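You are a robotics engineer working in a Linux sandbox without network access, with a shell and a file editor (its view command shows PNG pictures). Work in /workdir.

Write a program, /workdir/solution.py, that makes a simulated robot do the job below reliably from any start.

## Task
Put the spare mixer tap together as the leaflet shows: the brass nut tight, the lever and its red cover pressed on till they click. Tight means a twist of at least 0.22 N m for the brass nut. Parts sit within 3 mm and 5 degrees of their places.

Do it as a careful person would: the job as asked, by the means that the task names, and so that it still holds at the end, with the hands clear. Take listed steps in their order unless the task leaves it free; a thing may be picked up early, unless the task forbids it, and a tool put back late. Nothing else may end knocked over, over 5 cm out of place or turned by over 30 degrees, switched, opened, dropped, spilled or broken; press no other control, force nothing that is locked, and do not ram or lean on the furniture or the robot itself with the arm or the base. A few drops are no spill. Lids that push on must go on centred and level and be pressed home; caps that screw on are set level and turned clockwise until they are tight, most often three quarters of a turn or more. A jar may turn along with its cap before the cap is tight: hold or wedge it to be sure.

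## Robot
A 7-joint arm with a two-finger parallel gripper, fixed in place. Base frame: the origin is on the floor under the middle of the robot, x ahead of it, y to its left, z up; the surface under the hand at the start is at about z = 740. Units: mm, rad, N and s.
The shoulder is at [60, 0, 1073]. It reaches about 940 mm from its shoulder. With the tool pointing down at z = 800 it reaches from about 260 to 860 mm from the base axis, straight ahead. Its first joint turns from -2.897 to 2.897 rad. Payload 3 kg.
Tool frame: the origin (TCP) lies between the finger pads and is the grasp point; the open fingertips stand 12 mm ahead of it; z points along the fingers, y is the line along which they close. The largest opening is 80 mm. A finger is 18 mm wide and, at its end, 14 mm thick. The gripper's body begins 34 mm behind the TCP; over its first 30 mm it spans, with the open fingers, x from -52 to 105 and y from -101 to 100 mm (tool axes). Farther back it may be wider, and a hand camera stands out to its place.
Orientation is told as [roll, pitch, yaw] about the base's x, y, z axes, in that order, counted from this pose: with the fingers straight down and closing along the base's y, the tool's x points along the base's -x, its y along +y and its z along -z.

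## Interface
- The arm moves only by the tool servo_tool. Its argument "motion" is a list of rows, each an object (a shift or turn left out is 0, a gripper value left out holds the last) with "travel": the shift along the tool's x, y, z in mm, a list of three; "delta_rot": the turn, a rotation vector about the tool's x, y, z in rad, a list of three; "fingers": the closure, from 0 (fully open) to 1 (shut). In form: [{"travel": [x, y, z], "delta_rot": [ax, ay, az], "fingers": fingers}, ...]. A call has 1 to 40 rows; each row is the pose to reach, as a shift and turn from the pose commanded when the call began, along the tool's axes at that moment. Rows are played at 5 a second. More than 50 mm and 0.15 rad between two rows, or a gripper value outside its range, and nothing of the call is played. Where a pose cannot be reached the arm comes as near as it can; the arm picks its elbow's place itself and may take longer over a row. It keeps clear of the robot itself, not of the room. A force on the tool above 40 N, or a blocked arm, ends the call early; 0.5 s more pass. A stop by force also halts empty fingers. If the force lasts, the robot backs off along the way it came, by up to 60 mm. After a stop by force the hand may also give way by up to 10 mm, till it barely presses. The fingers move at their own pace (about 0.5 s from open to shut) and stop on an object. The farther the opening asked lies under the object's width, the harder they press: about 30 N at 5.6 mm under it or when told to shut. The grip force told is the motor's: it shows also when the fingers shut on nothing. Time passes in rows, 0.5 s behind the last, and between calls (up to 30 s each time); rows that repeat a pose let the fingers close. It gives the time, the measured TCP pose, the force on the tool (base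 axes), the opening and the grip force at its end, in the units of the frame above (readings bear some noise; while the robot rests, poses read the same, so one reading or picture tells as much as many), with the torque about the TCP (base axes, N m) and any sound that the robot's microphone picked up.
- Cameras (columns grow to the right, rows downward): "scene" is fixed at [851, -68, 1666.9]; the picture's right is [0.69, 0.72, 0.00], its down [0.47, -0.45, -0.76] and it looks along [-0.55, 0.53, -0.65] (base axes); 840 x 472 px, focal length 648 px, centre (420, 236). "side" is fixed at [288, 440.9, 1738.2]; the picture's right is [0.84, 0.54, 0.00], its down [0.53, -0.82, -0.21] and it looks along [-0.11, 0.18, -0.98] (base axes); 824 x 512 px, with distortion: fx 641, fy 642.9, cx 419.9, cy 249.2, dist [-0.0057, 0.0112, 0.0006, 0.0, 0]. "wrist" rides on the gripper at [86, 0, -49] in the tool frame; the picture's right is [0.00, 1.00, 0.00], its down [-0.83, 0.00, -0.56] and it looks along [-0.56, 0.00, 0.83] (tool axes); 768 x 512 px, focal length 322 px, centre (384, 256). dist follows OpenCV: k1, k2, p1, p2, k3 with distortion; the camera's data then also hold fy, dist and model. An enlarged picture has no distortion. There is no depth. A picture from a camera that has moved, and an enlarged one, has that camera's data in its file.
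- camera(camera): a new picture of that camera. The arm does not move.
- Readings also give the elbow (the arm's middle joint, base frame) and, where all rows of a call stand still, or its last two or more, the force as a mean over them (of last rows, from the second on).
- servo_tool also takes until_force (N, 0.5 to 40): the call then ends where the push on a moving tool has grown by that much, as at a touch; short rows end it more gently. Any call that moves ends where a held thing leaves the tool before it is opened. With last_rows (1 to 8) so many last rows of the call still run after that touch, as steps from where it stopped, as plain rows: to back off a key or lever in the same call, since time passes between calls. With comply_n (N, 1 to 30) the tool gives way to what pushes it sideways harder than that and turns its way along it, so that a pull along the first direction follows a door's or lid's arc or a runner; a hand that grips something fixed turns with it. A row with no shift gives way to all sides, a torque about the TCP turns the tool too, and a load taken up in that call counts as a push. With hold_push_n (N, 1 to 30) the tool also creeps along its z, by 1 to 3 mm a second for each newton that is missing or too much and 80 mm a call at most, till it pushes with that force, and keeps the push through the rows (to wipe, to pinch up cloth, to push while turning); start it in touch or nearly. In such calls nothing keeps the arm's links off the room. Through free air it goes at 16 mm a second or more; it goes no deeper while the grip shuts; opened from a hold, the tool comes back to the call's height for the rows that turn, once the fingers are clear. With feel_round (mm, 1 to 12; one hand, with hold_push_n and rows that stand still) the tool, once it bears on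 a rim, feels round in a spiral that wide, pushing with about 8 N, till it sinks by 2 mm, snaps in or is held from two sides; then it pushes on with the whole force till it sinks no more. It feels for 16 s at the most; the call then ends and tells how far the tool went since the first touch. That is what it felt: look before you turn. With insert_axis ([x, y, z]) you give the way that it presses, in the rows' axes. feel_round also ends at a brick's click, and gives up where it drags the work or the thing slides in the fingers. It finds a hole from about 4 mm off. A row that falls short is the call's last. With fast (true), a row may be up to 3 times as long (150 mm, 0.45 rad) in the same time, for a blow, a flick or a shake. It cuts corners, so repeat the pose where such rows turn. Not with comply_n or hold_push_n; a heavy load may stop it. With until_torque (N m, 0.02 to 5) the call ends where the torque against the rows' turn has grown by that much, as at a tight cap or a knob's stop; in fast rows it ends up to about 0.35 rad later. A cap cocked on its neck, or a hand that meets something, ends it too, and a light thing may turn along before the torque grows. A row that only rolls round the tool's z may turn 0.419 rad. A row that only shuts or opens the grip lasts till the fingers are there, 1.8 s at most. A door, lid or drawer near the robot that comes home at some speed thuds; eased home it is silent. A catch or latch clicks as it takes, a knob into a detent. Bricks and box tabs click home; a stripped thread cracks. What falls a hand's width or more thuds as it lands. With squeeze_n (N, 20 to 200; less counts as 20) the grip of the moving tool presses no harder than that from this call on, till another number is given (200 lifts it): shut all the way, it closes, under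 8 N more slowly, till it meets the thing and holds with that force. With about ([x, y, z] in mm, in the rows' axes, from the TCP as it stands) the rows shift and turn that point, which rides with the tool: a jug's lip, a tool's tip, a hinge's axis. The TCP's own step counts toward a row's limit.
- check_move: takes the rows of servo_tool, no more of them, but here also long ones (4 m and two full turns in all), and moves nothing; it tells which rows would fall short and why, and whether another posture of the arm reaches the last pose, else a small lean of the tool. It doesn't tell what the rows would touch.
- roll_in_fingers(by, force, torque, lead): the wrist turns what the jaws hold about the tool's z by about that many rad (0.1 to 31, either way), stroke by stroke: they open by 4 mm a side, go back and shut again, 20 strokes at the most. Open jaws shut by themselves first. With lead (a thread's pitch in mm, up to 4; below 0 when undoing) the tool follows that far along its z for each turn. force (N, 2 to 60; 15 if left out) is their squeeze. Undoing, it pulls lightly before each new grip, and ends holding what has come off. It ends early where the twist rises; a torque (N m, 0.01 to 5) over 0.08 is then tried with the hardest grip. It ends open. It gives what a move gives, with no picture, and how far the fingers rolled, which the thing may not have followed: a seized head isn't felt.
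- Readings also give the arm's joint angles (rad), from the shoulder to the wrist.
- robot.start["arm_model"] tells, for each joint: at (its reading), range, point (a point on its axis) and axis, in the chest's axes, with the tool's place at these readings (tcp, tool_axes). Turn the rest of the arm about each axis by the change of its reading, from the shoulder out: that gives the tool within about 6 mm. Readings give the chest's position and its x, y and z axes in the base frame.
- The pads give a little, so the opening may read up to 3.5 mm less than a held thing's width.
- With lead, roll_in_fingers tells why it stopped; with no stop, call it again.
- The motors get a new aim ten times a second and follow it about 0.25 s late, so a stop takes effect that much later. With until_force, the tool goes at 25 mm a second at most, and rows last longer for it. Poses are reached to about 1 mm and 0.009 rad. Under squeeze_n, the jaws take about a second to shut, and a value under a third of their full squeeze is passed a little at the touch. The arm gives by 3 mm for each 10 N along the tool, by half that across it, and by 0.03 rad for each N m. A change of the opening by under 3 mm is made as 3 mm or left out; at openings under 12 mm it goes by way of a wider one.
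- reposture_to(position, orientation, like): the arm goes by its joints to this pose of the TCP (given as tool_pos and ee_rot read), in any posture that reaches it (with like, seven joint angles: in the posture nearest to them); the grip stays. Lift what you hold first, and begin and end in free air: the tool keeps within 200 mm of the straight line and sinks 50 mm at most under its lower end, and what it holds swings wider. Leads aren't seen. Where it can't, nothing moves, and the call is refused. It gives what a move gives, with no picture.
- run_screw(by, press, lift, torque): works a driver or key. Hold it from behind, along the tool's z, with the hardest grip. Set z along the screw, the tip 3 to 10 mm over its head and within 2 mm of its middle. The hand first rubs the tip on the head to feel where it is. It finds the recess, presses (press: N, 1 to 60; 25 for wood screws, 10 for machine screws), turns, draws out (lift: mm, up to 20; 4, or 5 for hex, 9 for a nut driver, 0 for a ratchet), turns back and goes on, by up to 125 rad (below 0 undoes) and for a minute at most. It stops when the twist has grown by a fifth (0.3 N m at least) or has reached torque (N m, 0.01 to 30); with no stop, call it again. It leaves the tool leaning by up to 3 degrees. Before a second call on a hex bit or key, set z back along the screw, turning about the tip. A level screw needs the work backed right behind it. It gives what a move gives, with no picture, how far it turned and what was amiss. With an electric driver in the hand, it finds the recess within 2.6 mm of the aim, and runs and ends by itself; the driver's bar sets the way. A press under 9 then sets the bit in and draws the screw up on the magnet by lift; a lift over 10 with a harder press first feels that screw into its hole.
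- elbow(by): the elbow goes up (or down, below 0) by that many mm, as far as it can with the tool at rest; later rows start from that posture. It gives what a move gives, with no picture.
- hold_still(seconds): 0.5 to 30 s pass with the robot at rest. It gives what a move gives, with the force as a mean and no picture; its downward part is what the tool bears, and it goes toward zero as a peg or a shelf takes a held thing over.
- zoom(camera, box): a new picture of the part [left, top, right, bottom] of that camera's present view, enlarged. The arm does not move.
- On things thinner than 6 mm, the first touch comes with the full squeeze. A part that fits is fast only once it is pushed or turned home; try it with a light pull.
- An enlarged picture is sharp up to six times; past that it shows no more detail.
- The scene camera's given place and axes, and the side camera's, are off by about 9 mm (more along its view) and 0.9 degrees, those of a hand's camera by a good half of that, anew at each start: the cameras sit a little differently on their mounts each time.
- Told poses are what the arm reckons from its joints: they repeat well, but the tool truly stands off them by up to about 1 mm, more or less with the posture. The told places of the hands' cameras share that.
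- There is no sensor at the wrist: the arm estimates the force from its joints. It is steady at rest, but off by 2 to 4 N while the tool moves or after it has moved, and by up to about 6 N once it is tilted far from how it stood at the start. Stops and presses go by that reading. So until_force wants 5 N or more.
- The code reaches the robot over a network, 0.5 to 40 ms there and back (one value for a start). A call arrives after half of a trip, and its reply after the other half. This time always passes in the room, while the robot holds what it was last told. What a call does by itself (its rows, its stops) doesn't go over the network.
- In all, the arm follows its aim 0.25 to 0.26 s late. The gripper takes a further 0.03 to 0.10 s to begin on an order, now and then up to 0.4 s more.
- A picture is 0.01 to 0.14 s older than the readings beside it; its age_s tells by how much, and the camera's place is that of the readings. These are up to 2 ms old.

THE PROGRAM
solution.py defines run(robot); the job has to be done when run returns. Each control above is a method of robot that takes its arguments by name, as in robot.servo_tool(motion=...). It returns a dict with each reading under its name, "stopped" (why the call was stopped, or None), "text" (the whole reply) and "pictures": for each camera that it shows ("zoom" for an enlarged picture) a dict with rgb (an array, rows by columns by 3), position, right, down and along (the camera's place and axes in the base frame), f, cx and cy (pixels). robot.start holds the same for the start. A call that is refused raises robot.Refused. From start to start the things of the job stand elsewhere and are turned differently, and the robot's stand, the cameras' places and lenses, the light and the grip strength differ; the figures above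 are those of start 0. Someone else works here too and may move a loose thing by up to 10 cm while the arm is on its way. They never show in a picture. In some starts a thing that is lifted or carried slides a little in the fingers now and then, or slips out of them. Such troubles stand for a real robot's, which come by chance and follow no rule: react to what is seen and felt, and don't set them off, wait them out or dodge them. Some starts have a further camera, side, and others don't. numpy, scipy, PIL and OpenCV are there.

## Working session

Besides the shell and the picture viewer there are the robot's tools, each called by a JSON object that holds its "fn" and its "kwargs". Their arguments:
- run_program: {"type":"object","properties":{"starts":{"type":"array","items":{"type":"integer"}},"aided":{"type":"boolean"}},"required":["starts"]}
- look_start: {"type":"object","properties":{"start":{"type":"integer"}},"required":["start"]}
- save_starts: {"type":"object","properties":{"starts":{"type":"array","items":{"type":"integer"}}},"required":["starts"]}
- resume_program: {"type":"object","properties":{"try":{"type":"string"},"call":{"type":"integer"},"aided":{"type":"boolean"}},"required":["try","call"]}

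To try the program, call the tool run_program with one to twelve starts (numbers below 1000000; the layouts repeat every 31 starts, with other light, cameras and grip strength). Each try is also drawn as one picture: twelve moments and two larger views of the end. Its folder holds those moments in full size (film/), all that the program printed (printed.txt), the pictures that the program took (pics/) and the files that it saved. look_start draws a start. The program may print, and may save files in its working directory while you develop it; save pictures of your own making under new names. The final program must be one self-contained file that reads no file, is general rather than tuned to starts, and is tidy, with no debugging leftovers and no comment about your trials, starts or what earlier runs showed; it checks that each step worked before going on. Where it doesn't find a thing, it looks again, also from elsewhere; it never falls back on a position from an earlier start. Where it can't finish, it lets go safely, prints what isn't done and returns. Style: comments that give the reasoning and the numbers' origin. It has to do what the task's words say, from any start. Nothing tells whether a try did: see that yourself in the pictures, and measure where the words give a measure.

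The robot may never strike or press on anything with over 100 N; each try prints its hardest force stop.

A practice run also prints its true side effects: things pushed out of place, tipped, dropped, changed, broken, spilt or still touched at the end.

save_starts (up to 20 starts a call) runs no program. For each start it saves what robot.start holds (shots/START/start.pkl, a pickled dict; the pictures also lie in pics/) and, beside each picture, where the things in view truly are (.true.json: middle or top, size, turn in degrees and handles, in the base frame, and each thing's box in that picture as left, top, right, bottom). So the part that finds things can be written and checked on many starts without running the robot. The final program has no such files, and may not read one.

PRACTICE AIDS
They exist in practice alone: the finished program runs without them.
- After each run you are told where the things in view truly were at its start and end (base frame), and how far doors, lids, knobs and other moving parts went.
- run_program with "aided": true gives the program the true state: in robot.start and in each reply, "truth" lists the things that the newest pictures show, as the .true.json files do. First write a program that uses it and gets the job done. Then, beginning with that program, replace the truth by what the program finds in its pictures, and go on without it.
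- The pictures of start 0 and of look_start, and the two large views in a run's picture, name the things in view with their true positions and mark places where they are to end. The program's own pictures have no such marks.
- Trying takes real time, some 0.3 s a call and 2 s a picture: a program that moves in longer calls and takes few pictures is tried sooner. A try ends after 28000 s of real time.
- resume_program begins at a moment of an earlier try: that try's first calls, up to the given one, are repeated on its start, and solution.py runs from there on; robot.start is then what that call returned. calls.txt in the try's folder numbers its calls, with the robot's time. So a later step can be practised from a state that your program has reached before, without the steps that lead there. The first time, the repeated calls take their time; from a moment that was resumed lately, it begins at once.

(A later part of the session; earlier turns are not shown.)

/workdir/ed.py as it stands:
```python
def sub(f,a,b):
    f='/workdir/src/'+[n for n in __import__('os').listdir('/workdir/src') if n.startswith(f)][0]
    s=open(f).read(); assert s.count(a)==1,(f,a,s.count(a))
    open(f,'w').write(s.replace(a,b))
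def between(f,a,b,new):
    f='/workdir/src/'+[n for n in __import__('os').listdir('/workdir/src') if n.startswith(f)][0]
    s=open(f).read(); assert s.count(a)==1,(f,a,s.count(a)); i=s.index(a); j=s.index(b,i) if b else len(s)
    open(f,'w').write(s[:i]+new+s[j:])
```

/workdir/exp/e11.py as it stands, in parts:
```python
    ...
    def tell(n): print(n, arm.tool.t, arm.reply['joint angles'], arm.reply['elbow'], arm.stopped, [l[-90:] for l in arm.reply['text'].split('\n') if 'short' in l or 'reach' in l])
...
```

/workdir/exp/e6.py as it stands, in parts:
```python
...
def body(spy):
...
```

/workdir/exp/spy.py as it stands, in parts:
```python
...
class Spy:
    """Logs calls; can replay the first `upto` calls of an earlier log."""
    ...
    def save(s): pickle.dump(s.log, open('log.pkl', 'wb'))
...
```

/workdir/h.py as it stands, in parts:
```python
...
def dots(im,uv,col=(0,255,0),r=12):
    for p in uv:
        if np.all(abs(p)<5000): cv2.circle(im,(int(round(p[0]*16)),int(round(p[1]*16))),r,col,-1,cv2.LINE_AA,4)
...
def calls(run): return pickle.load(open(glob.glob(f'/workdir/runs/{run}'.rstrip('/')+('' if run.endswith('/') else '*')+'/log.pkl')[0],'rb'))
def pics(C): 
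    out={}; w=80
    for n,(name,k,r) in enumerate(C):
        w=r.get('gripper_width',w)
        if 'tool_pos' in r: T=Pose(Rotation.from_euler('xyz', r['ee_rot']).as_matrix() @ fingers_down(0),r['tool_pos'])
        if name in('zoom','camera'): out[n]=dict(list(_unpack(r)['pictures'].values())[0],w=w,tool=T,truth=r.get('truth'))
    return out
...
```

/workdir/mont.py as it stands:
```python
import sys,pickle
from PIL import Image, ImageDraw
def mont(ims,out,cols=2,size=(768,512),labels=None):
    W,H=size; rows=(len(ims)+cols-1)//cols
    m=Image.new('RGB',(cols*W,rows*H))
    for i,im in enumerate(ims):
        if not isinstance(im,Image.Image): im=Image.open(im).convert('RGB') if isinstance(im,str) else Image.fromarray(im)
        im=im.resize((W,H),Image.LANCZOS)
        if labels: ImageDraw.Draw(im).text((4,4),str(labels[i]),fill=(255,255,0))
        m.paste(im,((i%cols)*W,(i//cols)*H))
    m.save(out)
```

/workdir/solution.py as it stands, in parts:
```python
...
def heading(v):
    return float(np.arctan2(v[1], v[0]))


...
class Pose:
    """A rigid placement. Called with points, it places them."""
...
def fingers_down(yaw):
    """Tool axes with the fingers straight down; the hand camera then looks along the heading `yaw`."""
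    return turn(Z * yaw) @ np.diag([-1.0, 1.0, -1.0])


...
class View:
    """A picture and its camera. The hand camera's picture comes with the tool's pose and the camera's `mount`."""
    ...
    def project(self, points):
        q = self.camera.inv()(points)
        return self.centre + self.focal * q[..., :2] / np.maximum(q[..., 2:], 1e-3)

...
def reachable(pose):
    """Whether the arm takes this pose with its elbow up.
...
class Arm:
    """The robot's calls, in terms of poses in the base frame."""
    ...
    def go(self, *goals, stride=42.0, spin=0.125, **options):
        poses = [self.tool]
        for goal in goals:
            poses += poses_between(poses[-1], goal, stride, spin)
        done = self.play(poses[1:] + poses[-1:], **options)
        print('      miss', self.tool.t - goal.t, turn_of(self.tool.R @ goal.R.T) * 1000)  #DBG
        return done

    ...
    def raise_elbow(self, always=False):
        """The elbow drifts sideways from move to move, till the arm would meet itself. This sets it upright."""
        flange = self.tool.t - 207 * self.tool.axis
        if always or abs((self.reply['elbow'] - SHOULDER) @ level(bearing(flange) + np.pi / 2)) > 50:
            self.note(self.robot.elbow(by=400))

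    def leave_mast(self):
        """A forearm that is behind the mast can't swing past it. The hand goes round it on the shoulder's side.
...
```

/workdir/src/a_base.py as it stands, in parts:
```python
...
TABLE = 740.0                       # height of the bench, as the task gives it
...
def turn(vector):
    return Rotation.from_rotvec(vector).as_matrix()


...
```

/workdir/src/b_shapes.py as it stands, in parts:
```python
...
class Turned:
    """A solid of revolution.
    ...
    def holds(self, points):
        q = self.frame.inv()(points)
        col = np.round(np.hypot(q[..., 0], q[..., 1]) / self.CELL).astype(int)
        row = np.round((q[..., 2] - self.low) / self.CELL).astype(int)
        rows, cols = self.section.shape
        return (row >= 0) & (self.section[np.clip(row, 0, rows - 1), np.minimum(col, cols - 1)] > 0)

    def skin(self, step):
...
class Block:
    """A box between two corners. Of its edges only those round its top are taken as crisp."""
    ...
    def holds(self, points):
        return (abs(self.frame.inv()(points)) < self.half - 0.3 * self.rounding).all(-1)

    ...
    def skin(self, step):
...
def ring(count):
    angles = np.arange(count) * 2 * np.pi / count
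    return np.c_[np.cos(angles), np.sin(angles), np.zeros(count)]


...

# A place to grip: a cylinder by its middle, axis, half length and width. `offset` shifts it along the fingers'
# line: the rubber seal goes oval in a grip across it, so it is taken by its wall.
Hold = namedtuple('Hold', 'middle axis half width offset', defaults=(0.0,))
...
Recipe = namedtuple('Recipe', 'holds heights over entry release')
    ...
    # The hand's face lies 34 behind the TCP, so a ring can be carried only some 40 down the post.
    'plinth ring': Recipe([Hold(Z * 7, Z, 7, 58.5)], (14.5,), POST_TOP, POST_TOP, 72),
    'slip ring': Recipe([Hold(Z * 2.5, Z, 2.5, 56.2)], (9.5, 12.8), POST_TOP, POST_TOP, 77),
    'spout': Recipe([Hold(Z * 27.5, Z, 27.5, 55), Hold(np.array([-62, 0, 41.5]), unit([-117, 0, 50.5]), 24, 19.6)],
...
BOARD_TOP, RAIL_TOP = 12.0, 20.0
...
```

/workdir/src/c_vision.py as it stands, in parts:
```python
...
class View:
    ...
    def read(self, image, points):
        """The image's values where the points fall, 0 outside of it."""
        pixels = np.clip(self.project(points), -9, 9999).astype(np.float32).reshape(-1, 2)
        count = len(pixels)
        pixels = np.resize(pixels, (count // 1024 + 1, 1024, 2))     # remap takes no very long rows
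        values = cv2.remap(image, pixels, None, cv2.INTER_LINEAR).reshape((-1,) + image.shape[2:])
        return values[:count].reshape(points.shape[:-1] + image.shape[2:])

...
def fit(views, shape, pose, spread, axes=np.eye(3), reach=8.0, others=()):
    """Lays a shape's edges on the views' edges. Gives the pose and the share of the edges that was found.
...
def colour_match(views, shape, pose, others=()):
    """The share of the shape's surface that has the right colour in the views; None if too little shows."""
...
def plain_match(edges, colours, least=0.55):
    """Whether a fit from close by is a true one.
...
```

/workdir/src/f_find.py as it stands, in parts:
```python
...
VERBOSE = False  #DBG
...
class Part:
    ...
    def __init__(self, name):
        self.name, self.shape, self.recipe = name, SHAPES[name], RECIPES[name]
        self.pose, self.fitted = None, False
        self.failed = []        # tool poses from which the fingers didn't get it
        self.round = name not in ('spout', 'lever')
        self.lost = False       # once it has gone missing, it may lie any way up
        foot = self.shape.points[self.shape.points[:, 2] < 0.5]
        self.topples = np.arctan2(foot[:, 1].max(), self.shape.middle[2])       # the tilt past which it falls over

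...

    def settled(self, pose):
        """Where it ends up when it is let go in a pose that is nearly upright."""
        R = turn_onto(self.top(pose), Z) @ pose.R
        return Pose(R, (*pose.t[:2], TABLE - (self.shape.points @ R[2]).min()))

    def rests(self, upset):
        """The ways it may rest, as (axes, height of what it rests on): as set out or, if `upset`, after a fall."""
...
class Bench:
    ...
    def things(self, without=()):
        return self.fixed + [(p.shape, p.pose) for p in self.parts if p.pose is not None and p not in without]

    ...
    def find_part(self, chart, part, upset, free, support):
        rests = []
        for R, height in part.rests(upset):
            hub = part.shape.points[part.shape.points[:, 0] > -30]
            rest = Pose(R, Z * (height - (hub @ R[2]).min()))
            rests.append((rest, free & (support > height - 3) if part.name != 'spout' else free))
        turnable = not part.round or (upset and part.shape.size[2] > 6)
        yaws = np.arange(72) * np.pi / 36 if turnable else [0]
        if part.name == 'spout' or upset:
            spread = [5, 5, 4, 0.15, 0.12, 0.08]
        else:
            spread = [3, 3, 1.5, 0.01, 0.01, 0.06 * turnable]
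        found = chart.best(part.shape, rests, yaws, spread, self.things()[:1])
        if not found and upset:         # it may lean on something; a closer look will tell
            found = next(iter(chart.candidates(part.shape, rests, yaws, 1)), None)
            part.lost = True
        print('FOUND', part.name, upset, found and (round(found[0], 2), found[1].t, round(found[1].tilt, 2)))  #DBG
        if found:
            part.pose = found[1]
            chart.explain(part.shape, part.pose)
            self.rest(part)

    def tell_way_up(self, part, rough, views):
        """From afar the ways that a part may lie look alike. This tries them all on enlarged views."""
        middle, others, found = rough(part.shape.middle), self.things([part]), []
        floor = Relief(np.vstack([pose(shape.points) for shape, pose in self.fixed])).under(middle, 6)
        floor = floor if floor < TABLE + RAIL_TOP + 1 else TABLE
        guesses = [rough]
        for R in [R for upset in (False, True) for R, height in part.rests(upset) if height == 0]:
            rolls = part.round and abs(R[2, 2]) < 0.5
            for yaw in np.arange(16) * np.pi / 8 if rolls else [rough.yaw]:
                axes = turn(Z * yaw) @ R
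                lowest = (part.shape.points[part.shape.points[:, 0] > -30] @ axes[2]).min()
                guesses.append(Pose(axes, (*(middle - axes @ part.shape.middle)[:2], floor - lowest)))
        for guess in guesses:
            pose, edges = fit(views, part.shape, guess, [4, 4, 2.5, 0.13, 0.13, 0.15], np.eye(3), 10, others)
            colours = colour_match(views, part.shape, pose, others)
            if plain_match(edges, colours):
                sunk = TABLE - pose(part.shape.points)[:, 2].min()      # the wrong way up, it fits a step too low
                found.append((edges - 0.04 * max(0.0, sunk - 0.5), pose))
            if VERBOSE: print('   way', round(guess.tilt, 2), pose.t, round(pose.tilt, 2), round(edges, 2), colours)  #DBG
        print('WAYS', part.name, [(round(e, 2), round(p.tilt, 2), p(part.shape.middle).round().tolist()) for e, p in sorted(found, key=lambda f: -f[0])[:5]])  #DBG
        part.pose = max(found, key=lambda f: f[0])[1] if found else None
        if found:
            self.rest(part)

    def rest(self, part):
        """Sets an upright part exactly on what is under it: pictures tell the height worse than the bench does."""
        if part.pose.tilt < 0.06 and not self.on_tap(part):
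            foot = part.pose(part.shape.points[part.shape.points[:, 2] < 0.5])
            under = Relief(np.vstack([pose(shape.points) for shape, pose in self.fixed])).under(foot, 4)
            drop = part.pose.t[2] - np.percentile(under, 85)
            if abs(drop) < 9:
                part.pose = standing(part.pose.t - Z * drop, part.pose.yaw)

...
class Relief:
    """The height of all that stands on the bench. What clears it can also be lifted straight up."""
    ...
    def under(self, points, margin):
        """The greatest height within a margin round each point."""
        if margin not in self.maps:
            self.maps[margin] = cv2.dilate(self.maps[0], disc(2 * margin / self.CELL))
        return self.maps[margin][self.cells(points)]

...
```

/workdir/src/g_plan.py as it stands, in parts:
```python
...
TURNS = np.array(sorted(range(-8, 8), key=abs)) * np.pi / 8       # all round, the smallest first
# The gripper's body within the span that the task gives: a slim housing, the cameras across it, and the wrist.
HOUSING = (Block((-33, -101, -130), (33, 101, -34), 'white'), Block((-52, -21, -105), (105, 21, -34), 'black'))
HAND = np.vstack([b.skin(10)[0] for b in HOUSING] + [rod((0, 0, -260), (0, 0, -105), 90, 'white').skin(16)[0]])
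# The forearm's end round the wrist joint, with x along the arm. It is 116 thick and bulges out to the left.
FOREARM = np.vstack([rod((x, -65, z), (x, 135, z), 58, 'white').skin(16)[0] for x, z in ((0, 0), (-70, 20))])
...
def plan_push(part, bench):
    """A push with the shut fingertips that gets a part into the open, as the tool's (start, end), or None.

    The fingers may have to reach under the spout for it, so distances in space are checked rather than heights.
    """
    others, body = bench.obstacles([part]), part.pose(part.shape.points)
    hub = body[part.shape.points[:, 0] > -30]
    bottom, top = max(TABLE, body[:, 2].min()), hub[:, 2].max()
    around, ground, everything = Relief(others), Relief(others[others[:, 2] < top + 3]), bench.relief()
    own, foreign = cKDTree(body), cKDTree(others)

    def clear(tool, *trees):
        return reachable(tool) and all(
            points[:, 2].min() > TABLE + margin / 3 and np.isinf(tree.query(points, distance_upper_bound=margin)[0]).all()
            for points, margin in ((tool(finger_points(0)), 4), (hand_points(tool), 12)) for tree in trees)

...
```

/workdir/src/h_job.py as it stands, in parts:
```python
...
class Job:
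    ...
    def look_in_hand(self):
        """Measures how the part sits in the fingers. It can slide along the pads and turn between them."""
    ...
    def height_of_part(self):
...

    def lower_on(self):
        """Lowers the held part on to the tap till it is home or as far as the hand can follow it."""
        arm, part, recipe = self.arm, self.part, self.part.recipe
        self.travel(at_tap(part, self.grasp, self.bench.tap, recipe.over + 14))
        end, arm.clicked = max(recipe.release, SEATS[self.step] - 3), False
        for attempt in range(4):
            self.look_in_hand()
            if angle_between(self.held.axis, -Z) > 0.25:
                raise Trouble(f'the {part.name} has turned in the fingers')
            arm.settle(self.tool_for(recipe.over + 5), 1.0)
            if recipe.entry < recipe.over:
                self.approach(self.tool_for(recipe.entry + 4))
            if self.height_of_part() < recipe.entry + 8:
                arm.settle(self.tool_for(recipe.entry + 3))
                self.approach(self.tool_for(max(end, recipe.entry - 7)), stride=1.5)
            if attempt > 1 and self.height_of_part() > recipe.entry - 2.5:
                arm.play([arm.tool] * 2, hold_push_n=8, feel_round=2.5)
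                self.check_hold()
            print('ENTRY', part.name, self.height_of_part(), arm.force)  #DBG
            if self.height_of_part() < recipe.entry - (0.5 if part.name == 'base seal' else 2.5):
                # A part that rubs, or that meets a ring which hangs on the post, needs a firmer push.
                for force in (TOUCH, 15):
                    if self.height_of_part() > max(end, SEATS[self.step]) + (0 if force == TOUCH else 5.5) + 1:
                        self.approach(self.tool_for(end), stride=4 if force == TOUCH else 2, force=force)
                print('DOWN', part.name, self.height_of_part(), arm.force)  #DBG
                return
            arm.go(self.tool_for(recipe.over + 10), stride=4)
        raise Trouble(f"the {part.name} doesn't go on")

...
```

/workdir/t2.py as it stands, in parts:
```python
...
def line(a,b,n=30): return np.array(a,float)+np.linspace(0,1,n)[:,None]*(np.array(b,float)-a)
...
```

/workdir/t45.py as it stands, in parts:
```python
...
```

```bash
cd /workdir && export OMP_NUM_THREADS=1 && sed -n '/\[112\]/,$p' runs/029_start138/printed.txt | grep -v "miss\|FOUND\|SEAT" | cut -c1-210 | head -14; cat > t60.py <<'E'
from h import *
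A=pics(calls('029_start138')); B=pics(calls('029_start136')); C=pics(calls('029_start135'))
k=sorted(A)[-2:]
mont([A[109]['rgb'],A[111]['rgb'],A[k[1]]['rgb'],B[170]['rgb'],B[172]['rgb'],C[69]['rgb'],C[71]['rgb'],C[73]['rgb'],A[96]['rgb']],'pics/m60.png',3,(520,347),['138/109','138/111','138/last','136/170','136/172','135/69','135/71','135/73','138/96'])
E
python t60.py; for d in runs/02[3-9]_*; do python - $d <<'E'
import sys,re
L=open(sys.argv[1]+'/printed.txt').read().split('\n'); out=[]
for l in L:
    if l.startswith('HELD base seal'): v=re.findall(r'\[([^\]]*)\]',l)[0].split(); out.append('h%+.1f'%float(v[2]))
    if l.startswith('ENTRY base seal'): out.append('E%.1f'%float(l.split()[3]))
    if l.startswith('DOWN base seal'): out.append('D%.1f'%float(l.split()[3]))
    if l.startswith('SEAT base seal'):
        v=re.findall(r'\[([^\]]*)\]',l)[0].split(); e=float(l.split(']')[-1].split()[0])
        if e>.6 and not (out and out[-1].startswith('S')): out.append('S%.0f'%float(v[2]))
if out: print(sys.argv[1][5:],' '.join(out))
E
done | paste - - | column -t -s$'\t'
```

```text
  [112] t251.5 9  [617.8 -29.8 890.3] [0.0 0.0 0.382] F[-1.4 -0.8 1.2] T[0.13 -0.07 0.06] w46.0/0.0 
  [113] t252.6 3  [618.2 -29.5 875.1] [0.0 0.0 0.382] F[-1.7 0.6 0.7] T[-0.12 -0.12 0.03] w46.0/0.0 
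  [114] t255.5 20 until_force=10 [617.9 -29.2 852.1] [0.001 0.0 0.382] F[-1.6 1.1 0.6] T[0.03 -0.16 0.21] w46.0/0.4 stopped in row 12: FORCE
  [115] t258.1 10  [617.7 -29.0 914.7] [0.0 0.0 0.382] F[1.0 1.8 -1.0] T[-0.24 0.05 0.11] w46.0/0.0 
  [116] pic
  [117] t261.9 15  [617.9 -29.7 943.4] [-0.002 -0.003 -0.953] F[-0.1 0.8 1.3] T[-0.12 -0.11 0.02] w80.1/0.1 
  [118] pic
  [119] t266.2 18  [618.0 -29.5 943.4] [-0.002 0.0 0.847] F[-0.9 0.0 1.2] T[-0.02 -0.14 0.12] w80.1/0.1 
  [120] pic
Stopped: the base seal hangs on the tap where the fingers can't take it. Not done: base seal, plinth ring, slip ring, spout, slip ring, cartridge, brass nut, dome cover, lever, red cover.
  [121] t275.4 10  [618.3 -30.2 1079.8] [-0.002 0.0 0.847] F[0.0 2.2 -0.8] T[-0.11 0.01 0.0] w80.1/0.1 
real 492.26486563682556
==================================================================================================================================================================================================================bash: column: command not found
```

View /workdir/pics/m60.png

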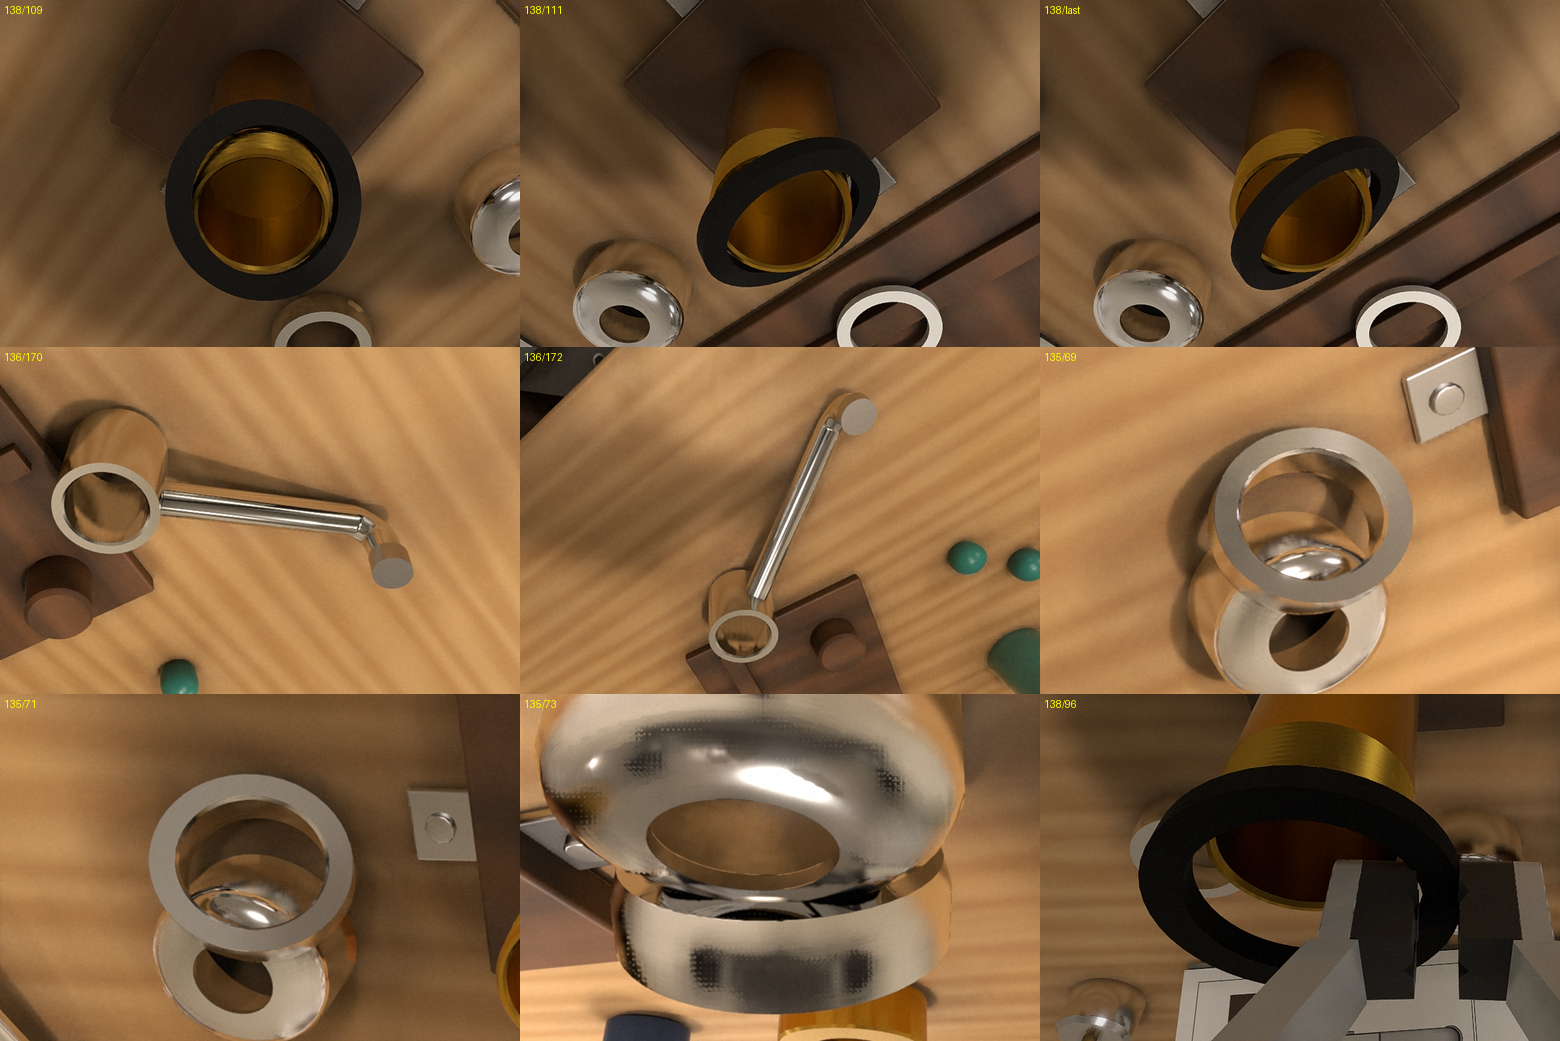

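```bash
cd /workdir && cat > t64.py <<'E'
import sys,re,glob
res=[]
for d in sorted(glob.glob(sys.argv[1])):
    try: L=open(d+'/printed.txt').read().split('\n')
    except: continue
    out=[]
    for l in L:
        if l.startswith('HELD base seal'): v=re.findall(r'\[([^\]]*)\]',l)[0].split(); out.append('h%+.1f'%float(v[2]))
        if l.startswith('ENTRY base seal'): out.append('E%.1f'%float(l.split()[3]))
        if l.startswith('DOWN base seal'): out.append('D%.1f'%float(l.split()[3]))
        if l.startswith('SEAT base seal'):
            v=re.findall(r'\[([^\]]*)\]',l)[0].split(); e=float(l.split(']')[-1].split()[0])
            if e>.6 and float(v[2])>3 and not (out and out[-1].startswith('S')): out.append('S%.0f'%float(v[2]))
    if out: res.append(d[5:].replace('_start','/')+' '+' '.join(out))
for a in range(0,len(res),3): print(' | '.join(res[a:a+3]))
E
python t64.py 'runs/02[3-9]_*'
```

```text
023/15 h-0.4 E113.0 D113.1 | 023/41 h-0.8 E113.0 D113.1 | 023/45 h-0.8 E114.0 D114.2
023/5 h+0.1 E112.7 D112.8 | 023/6 h-0.7 E113.3 D113.2 | 023/62 h+0.9 E112.1 D112.3
023/63 h-0.9 E112.5 D112.5 S70 | 023/65 h+1.1 E111.8 D111.8 S69 | 023/66 h-0.8 E113.6 D113.6
023/9 h-0.8 E113.3 D113.1 | 024/100 h-0.2 E113.4 D113.4 | 024/101 h-0.0 E112.4 D112.4
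024/102 h+0.6 E112.1 D112.0 | 024/103 h-0.4 E113.6 D113.6 | 024/5 h-0.1 E112.5 D112.5
024/94 h-0.2 E112.9 D113.0 | 024/95 h+0.5 E112.4 D112.4 | 024/96 h-0.9 E113.9 D113.6
024/97 h-0.3 E112.8 D112.8 | 024/98 h-0.0 E113.6 D113.4 | 024/99 h-0.2 E113.5 D113.5
027/103 h+0.1 E113.1 D113.0 | 027/104 h-0.6 E112.7 D112.7 | 027/105 h+0.1 E112.7 D112.7
027/107 h-0.1 E112.5 D112.7 | 027/108 h+0.0 E111.9 D111.9 | 027/124 h-0.1 E113.0 D113.0
027/125 h+3.2 E111.3 D111.6 S69 | 027/126 h-0.7 E113.7 D113.7 | 027/127 h-0.8 E113.7 D113.7 S69
027/99 h-0.1 E112.0 D112.0 | 028/103 h-0.3 E113.7 D113.9 | 028/106 h+1.2 E111.6 D111.8
028/128 h-0.5 E113.1 D113.0 S70 | 028/129 h-0.4 E113.0 D113.0 S94 | 028/130 h-1.2 E114.3 D114.3
028/131 h-0.6 E113.5 D113.5 | 028/132 h-0.4 E113.1 D113.1 S93 | 028/93 h-0.8 E112.8 D112.8
029/133 h-0.6 E113.8 D113.8 | 029/134 h-0.5 E112.9 D112.9 | 029/135 h+1.1 E111.6 D111.6
029/136 h-1.1 E113.9 D113.9 | 029/137 h-1.2 E113.9 D113.9 S16 | 029/138 h-1.3 E114.7 h+0.1 E114.5 h+0.1 E114.6 h-0.2 E114.5 D114.5
029/139 h-0.1 E112.8 D112.9 | 029/155 h-0.2 E113.3 D113.4
```

```bash
cd /workdir && export OMP_NUM_THREADS=1 && ls runs/029_start139/film | head -20; python - <<'E'
from PIL import Image
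import glob
f=sorted(glob.glob('runs/029_start139/film/*')); print([Image.open(x).size for x in f if x.endswith('png')])
E
```

```text
00_0s.png
01_29s.png
02_79s.png
03_106s.png
04_136s.png
05_173s.png
06_232s.png
07_286s.png
08_362s.png
09_500s.png
10_620s.png
11_746s.png
[(640, 400), (640, 400), (640, 400), (640, 400), (640, 400), (640, 400), (640, 400), (640, 400), (640, 400), (640, 400), (640, 400), (640, 400)]
```

View /workdir/runs/029_start139/film.png

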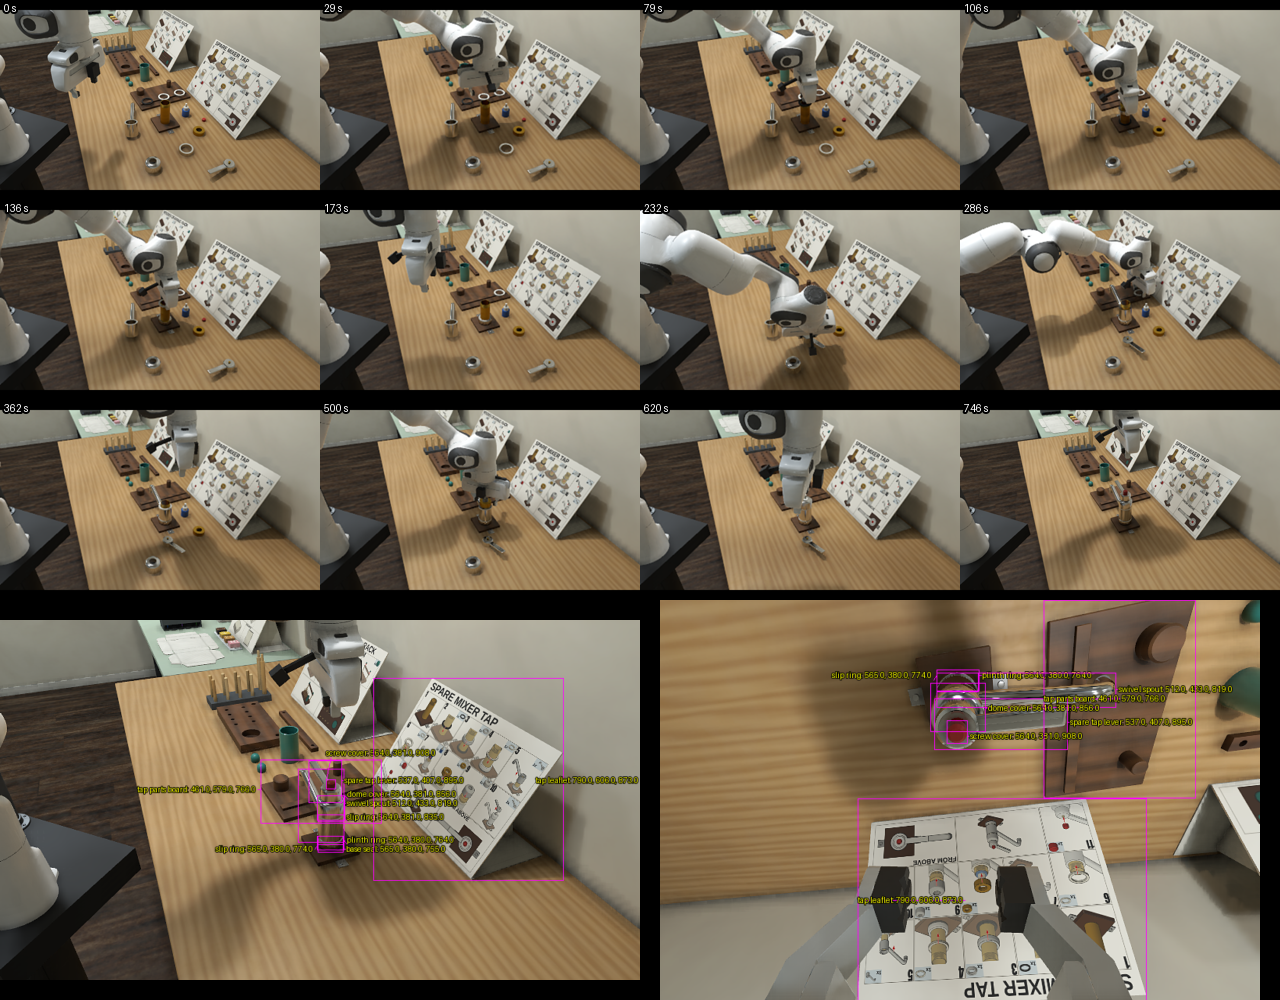

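```bash
cd /workdir && cat > exp/e40.py <<'E'

def run(robot):
    spy = Spy(robot); spy.quiet = True; arm = Arm(spy); arm.leave_mast()
    sc = robot.start['pictures']['scene']; eye = np.array(sc['position'])
    place = eye + np.array(sc['along']) * 800; place[2] = 1000; print(place)
    yaw0 = heading(place - eye)
    for k in range(4):
        R = fingers_down(yaw0 + k * np.pi / 2); pose = Pose(R, place)
        if not reachable(pose): continue
        arm.go(pose); arm.raise_elbow(True)
        v = View(sc, np.zeros(3)); c = v.project(place + Z * 130)
        spy.zoom(camera='scene', box=[int(x) for x in (c[0] - 240, max(0, c[1] - 135), c[0] + 240, max(0, c[1] - 135) + 270)])
    spy.save(); print('=' * 2500)
E
cat src/[a-h]_*.py exp/spy.py exp/e40.py > solution.py
```

```text
(no output)
```

{"fn": "run_program", "kwargs": {"starts": [139]}}

```text
start 139: the program ran to its end; ended at 25 s after 13 calls; force stops 0; side effects: none; picture: runs/030_start139/film.png
truly, at the start (base frame, mm): base seal middle [433.0, 482.0, 762.0], turned -43.0 degrees; plinth ring middle [699.0, 257.0, 747.0], turned 125.0 degrees; slip ring middle [494.0, 548.0, 762.0], turned -43.0 degrees; swivel spout middle [428.0, 331.0, 771.0], turned -65.0 degrees; slip ring middle [556.0, 614.0, 762.0], turned -43.0 degrees; tap cartridge middle [632.0, 471.0, 774.0], turned -133.0 degrees; dome cover middle [611.0, 133.0, 758.0], turned -101.0 degrees; brass nut middle [719.0, 378.0, 748.0], turned -67.0 degrees; spare tap lever middle [842.0, 205.0, 758.0], turned 52.0 degrees; screw cover middle [721.0, 465.0, 746.0], turned -46.0 degrees
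truly, at the end (base frame, mm): base seal middle [433.0, 482.0, 762.0], turned -43.0 degrees; plinth ring middle [699.0, 257.0, 747.0], turned 125.0 degrees; slip ring middle [494.0, 548.0, 762.0], turned -43.0 degrees; swivel spout middle [428.0, 331.0, 771.0], turned -65.0 degrees; slip ring middle [556.0, 614.0, 762.0], turned -43.0 degrees; tap cartridge middle [632.0, 471.0, 774.0], turned -133.0 degrees; dome cover middle [611.0, 133.0, 758.0], turned -101.0 degrees; brass nut middle [719.0, 378.0, 748.0], turned -67.0 degrees; spare tap lever middle [842.0, 205.0, 758.0], turned 52.0 degrees; screw cover middle [721.0, 465.0, 746.0], turned -46.0 degrees
==============================================================================================================================================================================================================================================================================================================================================================================================================================================================================================================================================================================================================================================================================================================================================================================================================================================================================================================================================================================================================================================================================================================================================================================================================================================================================================================================================================================================================================================================================================================================================================================================================================================================================================================================================================================================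=====================================================================================================================================================================================================================================================================================================================================================================================================================================================================================================================================================================================================================================================================================================================================================================================================
```

```bash
cd /workdir && export OMP_NUM_THREADS=1 && cat > t65.py <<'E'
from h import *
P=pics(calls('030_start139')); ims=[]
def box(im,v,T,lo,hi,col):
    c=np.array(list(itertools.product(*zip(lo,hi))),float); uv=v.project(T(c))
    for a in range(8):
        for b in range(a):
            if (c[a]!=c[b]).sum()==1: cv2.line(im,tuple(int(x) for x in uv[a]),tuple(int(x) for x in uv[b]),col,1,cv2.LINE_AA)
for n,p in P.items():
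    v=View(p,np.zeros(3)); im=p['rgb'].copy(); T=p['tool']
    box(im,v,T,(-33,-101,-130),(33,101,-34),(255,0,0)); box(im,v,T,(-52,-21,-105),(105,21,-34),(255,255,0))
    for z in (-130,-160,-207,-260): dots(im,v.project(T(ring(40)*55+Z*z)),(0,255,0),16)
    dots(im,v.project(T(np.outer(np.arange(0,100,5),Y)+Z*-130)),(0,0,255),30)
    dots(im,v.project(T([(0,40,12),(0,-40,12)])),(255,0,255),40)
    ims.append(im)
mont(ims,'pics/m65.png',2,(840,472))
E
python t65.py
```

```text
(no output)
```

View /workdir/pics/m65.png

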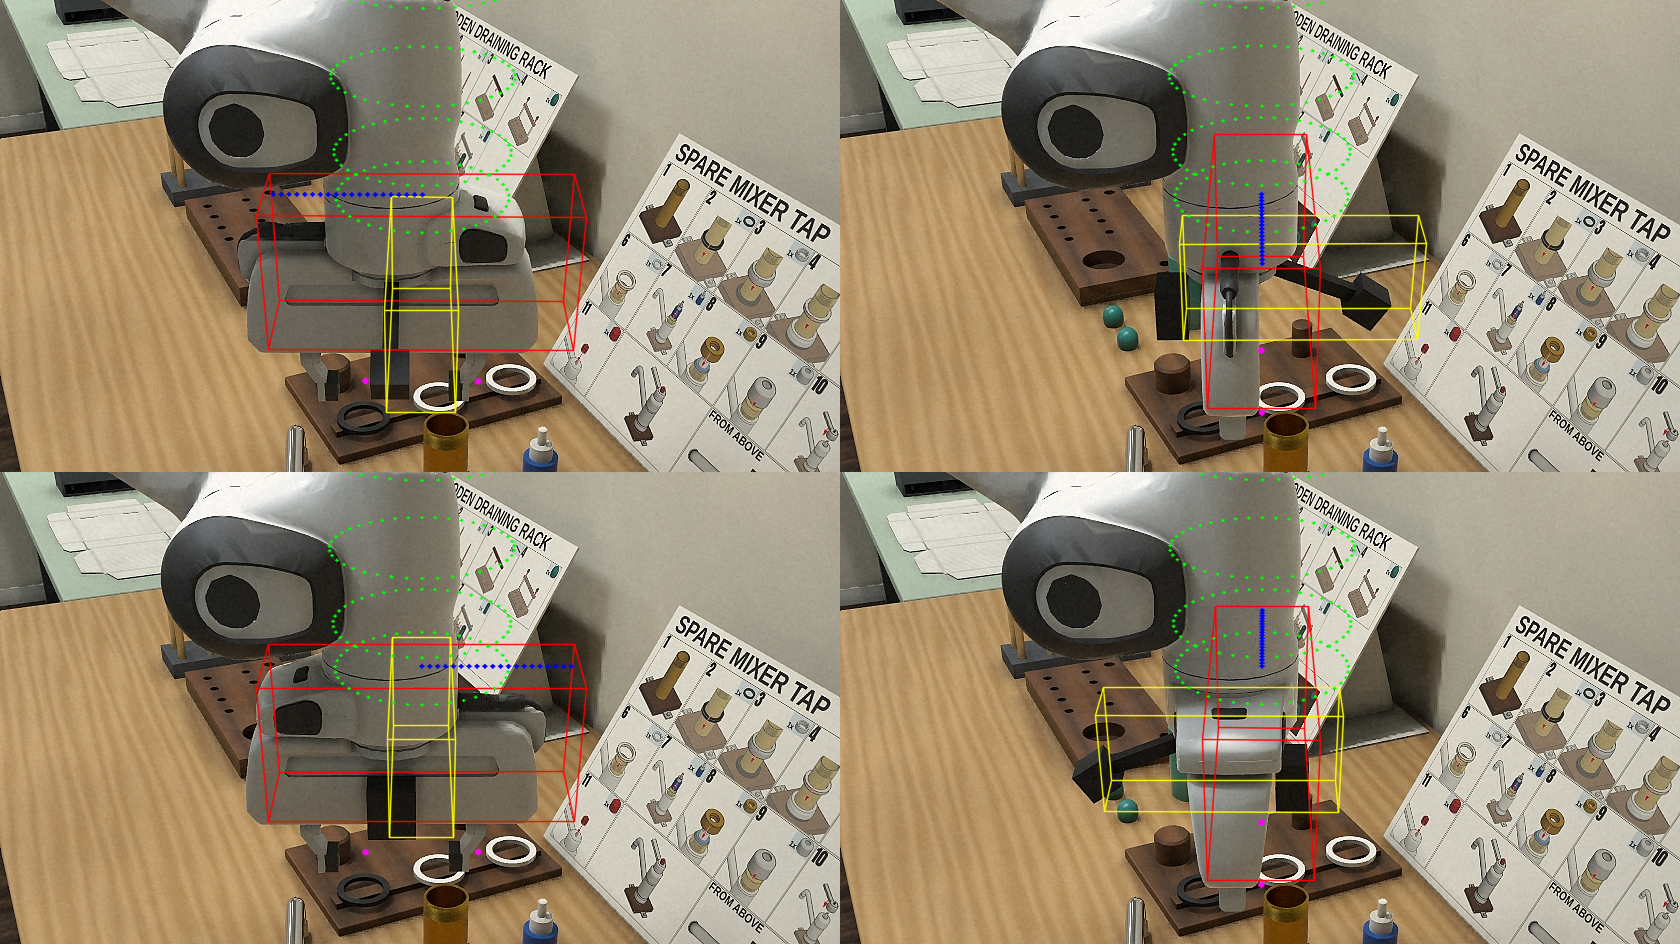

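```bash
cd /workdir && export OMP_NUM_THREADS=1 && grep -h "^SEAT spout" runs/02[3-9]_*/printed.txt | python -c "
import sys
print(sorted((round(float(l.split(']')[-1].split()[0]),2), round(float(l.split()[-1].replace('None','0')),2), int(l.split()[2])) for l in sys.stdin))" | tr -d ' ' | cut -c1-1500
python - <<'E'
import sys; sys.path.insert(0,'/workdir')
from ed import *
between('g',"# The gripper's body within the span","# The forearm's end",'''# The gripper's body within the span that the task gives: a slim housing and the cameras across it. The wrist
# behind it was measured with the scene camera.
HOUSING = (Block((-33, -101, -160), (33, 101, -34), 'white'), Block((-52, -21, -105), (105, 21, -34), 'black'))
WRIST = Turned([(0, -260), (66, -260), (66, -150), (47, -150), (47, -100), (0, -100)], 'white')
HAND = np.vstack([solid.skin(10)[0] for solid in HOUSING] + [WRIST.skin(14)[0]])
''')
sub('b','''# A place to grip: a cylinder by its middle, axis, half length and width. `offset` shifts it along the fingers'
# line: the rubber seal goes oval in a grip across it, so it is taken by its wall.''','''# A place to grip: a cylinder by its middle, axis, half length and width. `offset` shifts it along the fingers'
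# line, to take a ring by its wall. The rubber seal is only taken that way, as it goes oval in a grip across it.''')
sub('b',"Recipe([Hold(Z * 7, Z, 7, 58.5)], (14.5,)","Recipe([Hold(Z * 7, Z, 7, 58.5), Hold(Z * 7, Z, 7, 10, 24.1)], (14.5,)")
sub('b',"Recipe([Hold(Z * 2.5, Z, 2.5, 56.2)], (9.5, 12.8)","Recipe([Hold(Z * 2.5, Z, 2.5, 56.2), Hold(Z * 2.5, Z, 2.5, 9, 23.6)], (9.5, 12.8)")
sub('h','''        for attempt in range(4):
            self.look_in_hand()''','''        # The finger inside the seal lands on the post's top about when the seal is on, so only a look will tell.
        entered = recipe.entry + (1.2 if recipe.holds[0].offset else -2.5)
        for attempt in range(4):
            self.look_in_hand()''')
sub('h',"if attempt > 1 and self.height_of_part() > recipe.entry - 2.5:","if attempt > 1 and self.height_of_part() > entered:")
sub('h',"if self.height_of_part() < recipe.entry - (0.5 if part.name == 'base seal' else 2.5):","if self.height_of_part() < entered:")
sub('f','''        foot = self.shape.points[self.shape.points[:, 2] < 0.5]
        self.topples''','''        self.hub = self.shape.points[self.shape.points[:, 0] > -30]     # all of it but a pipe or a handle
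        foot = self.shape.points[self.shape.points[:, 2] < 0.5]
        self.topples''')
sub('f','''    def settled(self, pose):''','''    def flipped(self, pose):
        """The pose in which its hub fills the same place the other way up."""
        return pose @ Pose(turn(X * np.pi), Z * self.hub[:, 2].max())

    def settled(self, pose):''')
sub('f','''            hub = part.shape.points[part.shape.points[:, 0] > -30]
            rest = Pose(R, Z * (height - (hub @ R[2]).min()))''','''            rest = Pose(R, Z * (height - (part.hub @ R[2]).min()))''')
between('f','    def tell_way_up(','    def rest(self, part):','''    def tell_way_up(self, part, rough, views):
        """From afar the ways that a part may lie look alike. This tries them all on enlarged views."""
        middle, others = rough(part.shape.middle), self.things([part])
        floor = Relief(np.vstack([pose(shape.points) for shape, pose in self.fixed])).under(middle, 6)
        floor = floor if floor < TABLE + RAIL_TOP + 1 else TABLE

        def weigh(guess):
            pose, edges = fit(views, part.shape, guess, [4, 4, 2.5, 0.13, 0.13, 0.15], np.eye(3), 10, others)
            sunk = TABLE - pose(part.shape.points)[:, 2].min()      # the wrong way up, it fits a step too low
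            plain = plain_match(edges, colour_match(views, part.shape, pose, others))
            if VERBOSE: print('   way', round(guess.tilt, 2), pose.t, round(pose.tilt, 2), round(edges, 2), colour_match(views, part.shape, pose, others), round(sunk, 1))  #DBG
            return plain, edges - 0.04 * max(0.0, sunk - 0.5), pose

        found = [weigh(rough)]
        for R in [R for upset in (False, True) for R, height in part.rests(upset) if height == 0]:
            rolls = part.round and abs(R[2, 2]) < 0.5
            for yaw in np.arange(16) * np.pi / 8 if rolls else [rough.yaw]:
                axes = turn(Z * yaw) @ R
                place = (*(middle - axes @ part.shape.middle)[:2], floor - (part.hub @ axes[2]).min())
                found.append(weigh(Pose(axes, place)))
        if part.shape.size[2] > 6:
            found.append(weigh(part.flipped(max(found, key=lambda f: f[1])[2])))
        print('WAYS', part.name, [(int(k), round(float(e), 2), round(p.tilt, 2), p(part.shape.middle).round().tolist()) for k, e, p in sorted(found, key=lambda f: -f[1] - f[0])[:4]])  #DBG
        plain, _, pose = max(found, key=lambda f: f[:2])
        part.pose = pose if plain else None
        if plain:
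            self.rest(part)

''')
sub('g','''    hub = body[part.shape.points[:, 0] > -30]
''','''    hub = part.pose(part.hub)
''')
E
cat t51.py
```

```text
[(0.17,0.1,2),(0.17,0.16,2),(0.18,0.1,2),(0.18,0.15,2),(0.18,0.18,2),(0.19,0.15,2),(0.19,0.15,2),(0.19,0.17,2),(0.2,0.12,2),(0.2,0.13,2),(0.2,0.15,2),(0.21,0.11,2),(0.24,0.13,2),(0.43,0.73,1),(0.43,0.73,1),(0.49,0.8,1),(0.51,0.83,1),(0.52,0.8,1),(0.52,0.83,1),(0.53,0.81,1),(0.53,0.83,1),(0.54,0.78,1),(0.54,0.78,1),(0.54,0.81,1),(0.55,0.79,1),(0.55,0.8,1),(0.55,0.84,1),(0.55,0.84,1),(0.57,0.8,1),(0.57,0.84,1),(0.58,0.81,1),(0.58,0.82,2),(0.59,0.8,1),(0.6,0.81,1),(0.6,0.82,1),(0.62,0.73,1),(0.62,0.82,1),(0.63,0.72,1),(0.63,0.79,1),(0.63,0.8,1),(0.64,0.73,1),(0.64,0.76,1),(0.64,0.8,1),(0.64,0.8,1),(0.64,0.81,1),(0.64,0.81,1),(0.64,0.83,1),(0.65,0.81,1),(0.65,0.83,1),(0.65,0.85,1),(0.66,0.84,1),(0.67,0.74,1),(0.67,0.74,1),(0.68,0.73,1),(0.7,0.81,1),(0.71,0.7,1),(0.72,0.82,1),(0.73,0.8,1)]
from t45 import *
import re
def cases(run):
    ns=[]
    for l in open(glob.glob(f'/workdir/runs/{run}/printed.txt')[0]):
        m=re.match(r'  \[(\d+)\] pic',l)
        if m: ns.append(int(m[1]))
        m=re.match(r'WAYS (.*?) (\[.*)',l)
        if m and m[2]!='[]':
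            v=eval(m[2].replace('np.float64','')); yield m[1],ns[-2:],v
if __name__=='__main__':
  for run,step in [(a.split(':')[0],int(a.split(':')[1])) for a in sys.argv[1:]]:
    job=replayed(run,40); P=pics(calls(run))
    for name,ns,v in list(cases(run))[::step]:
        for p in job.bench.parts: p.pose=None
        part=next(p for p in job.bench.parts if p.name==name)
        if not part.round: continue
        V=[View(P[n],job.arm.bench,job.arm.mount) for n in ns]
        rough=Pose(t=np.array(v[0][2])-part.shape.middle)
        o=io.StringIO()
        with contextlib.redirect_stdout(o): job.bench.tell_way_up(part,rough,V)
        w=eval(o.getvalue().split(name)[1].replace('np.float64',''))
        def top(w):
            if not w: return 'none'
            oth=[x for x in w if abs(x[1]-w[0][1])>.5]
            return '%.2f@%.1f'%w[0][:2]+(' (%.2f@%.1f)'%oth[0][:2] if oth else '')
        print(run,name,ns,'old',top(v),'new',top(w),flush=True)
```

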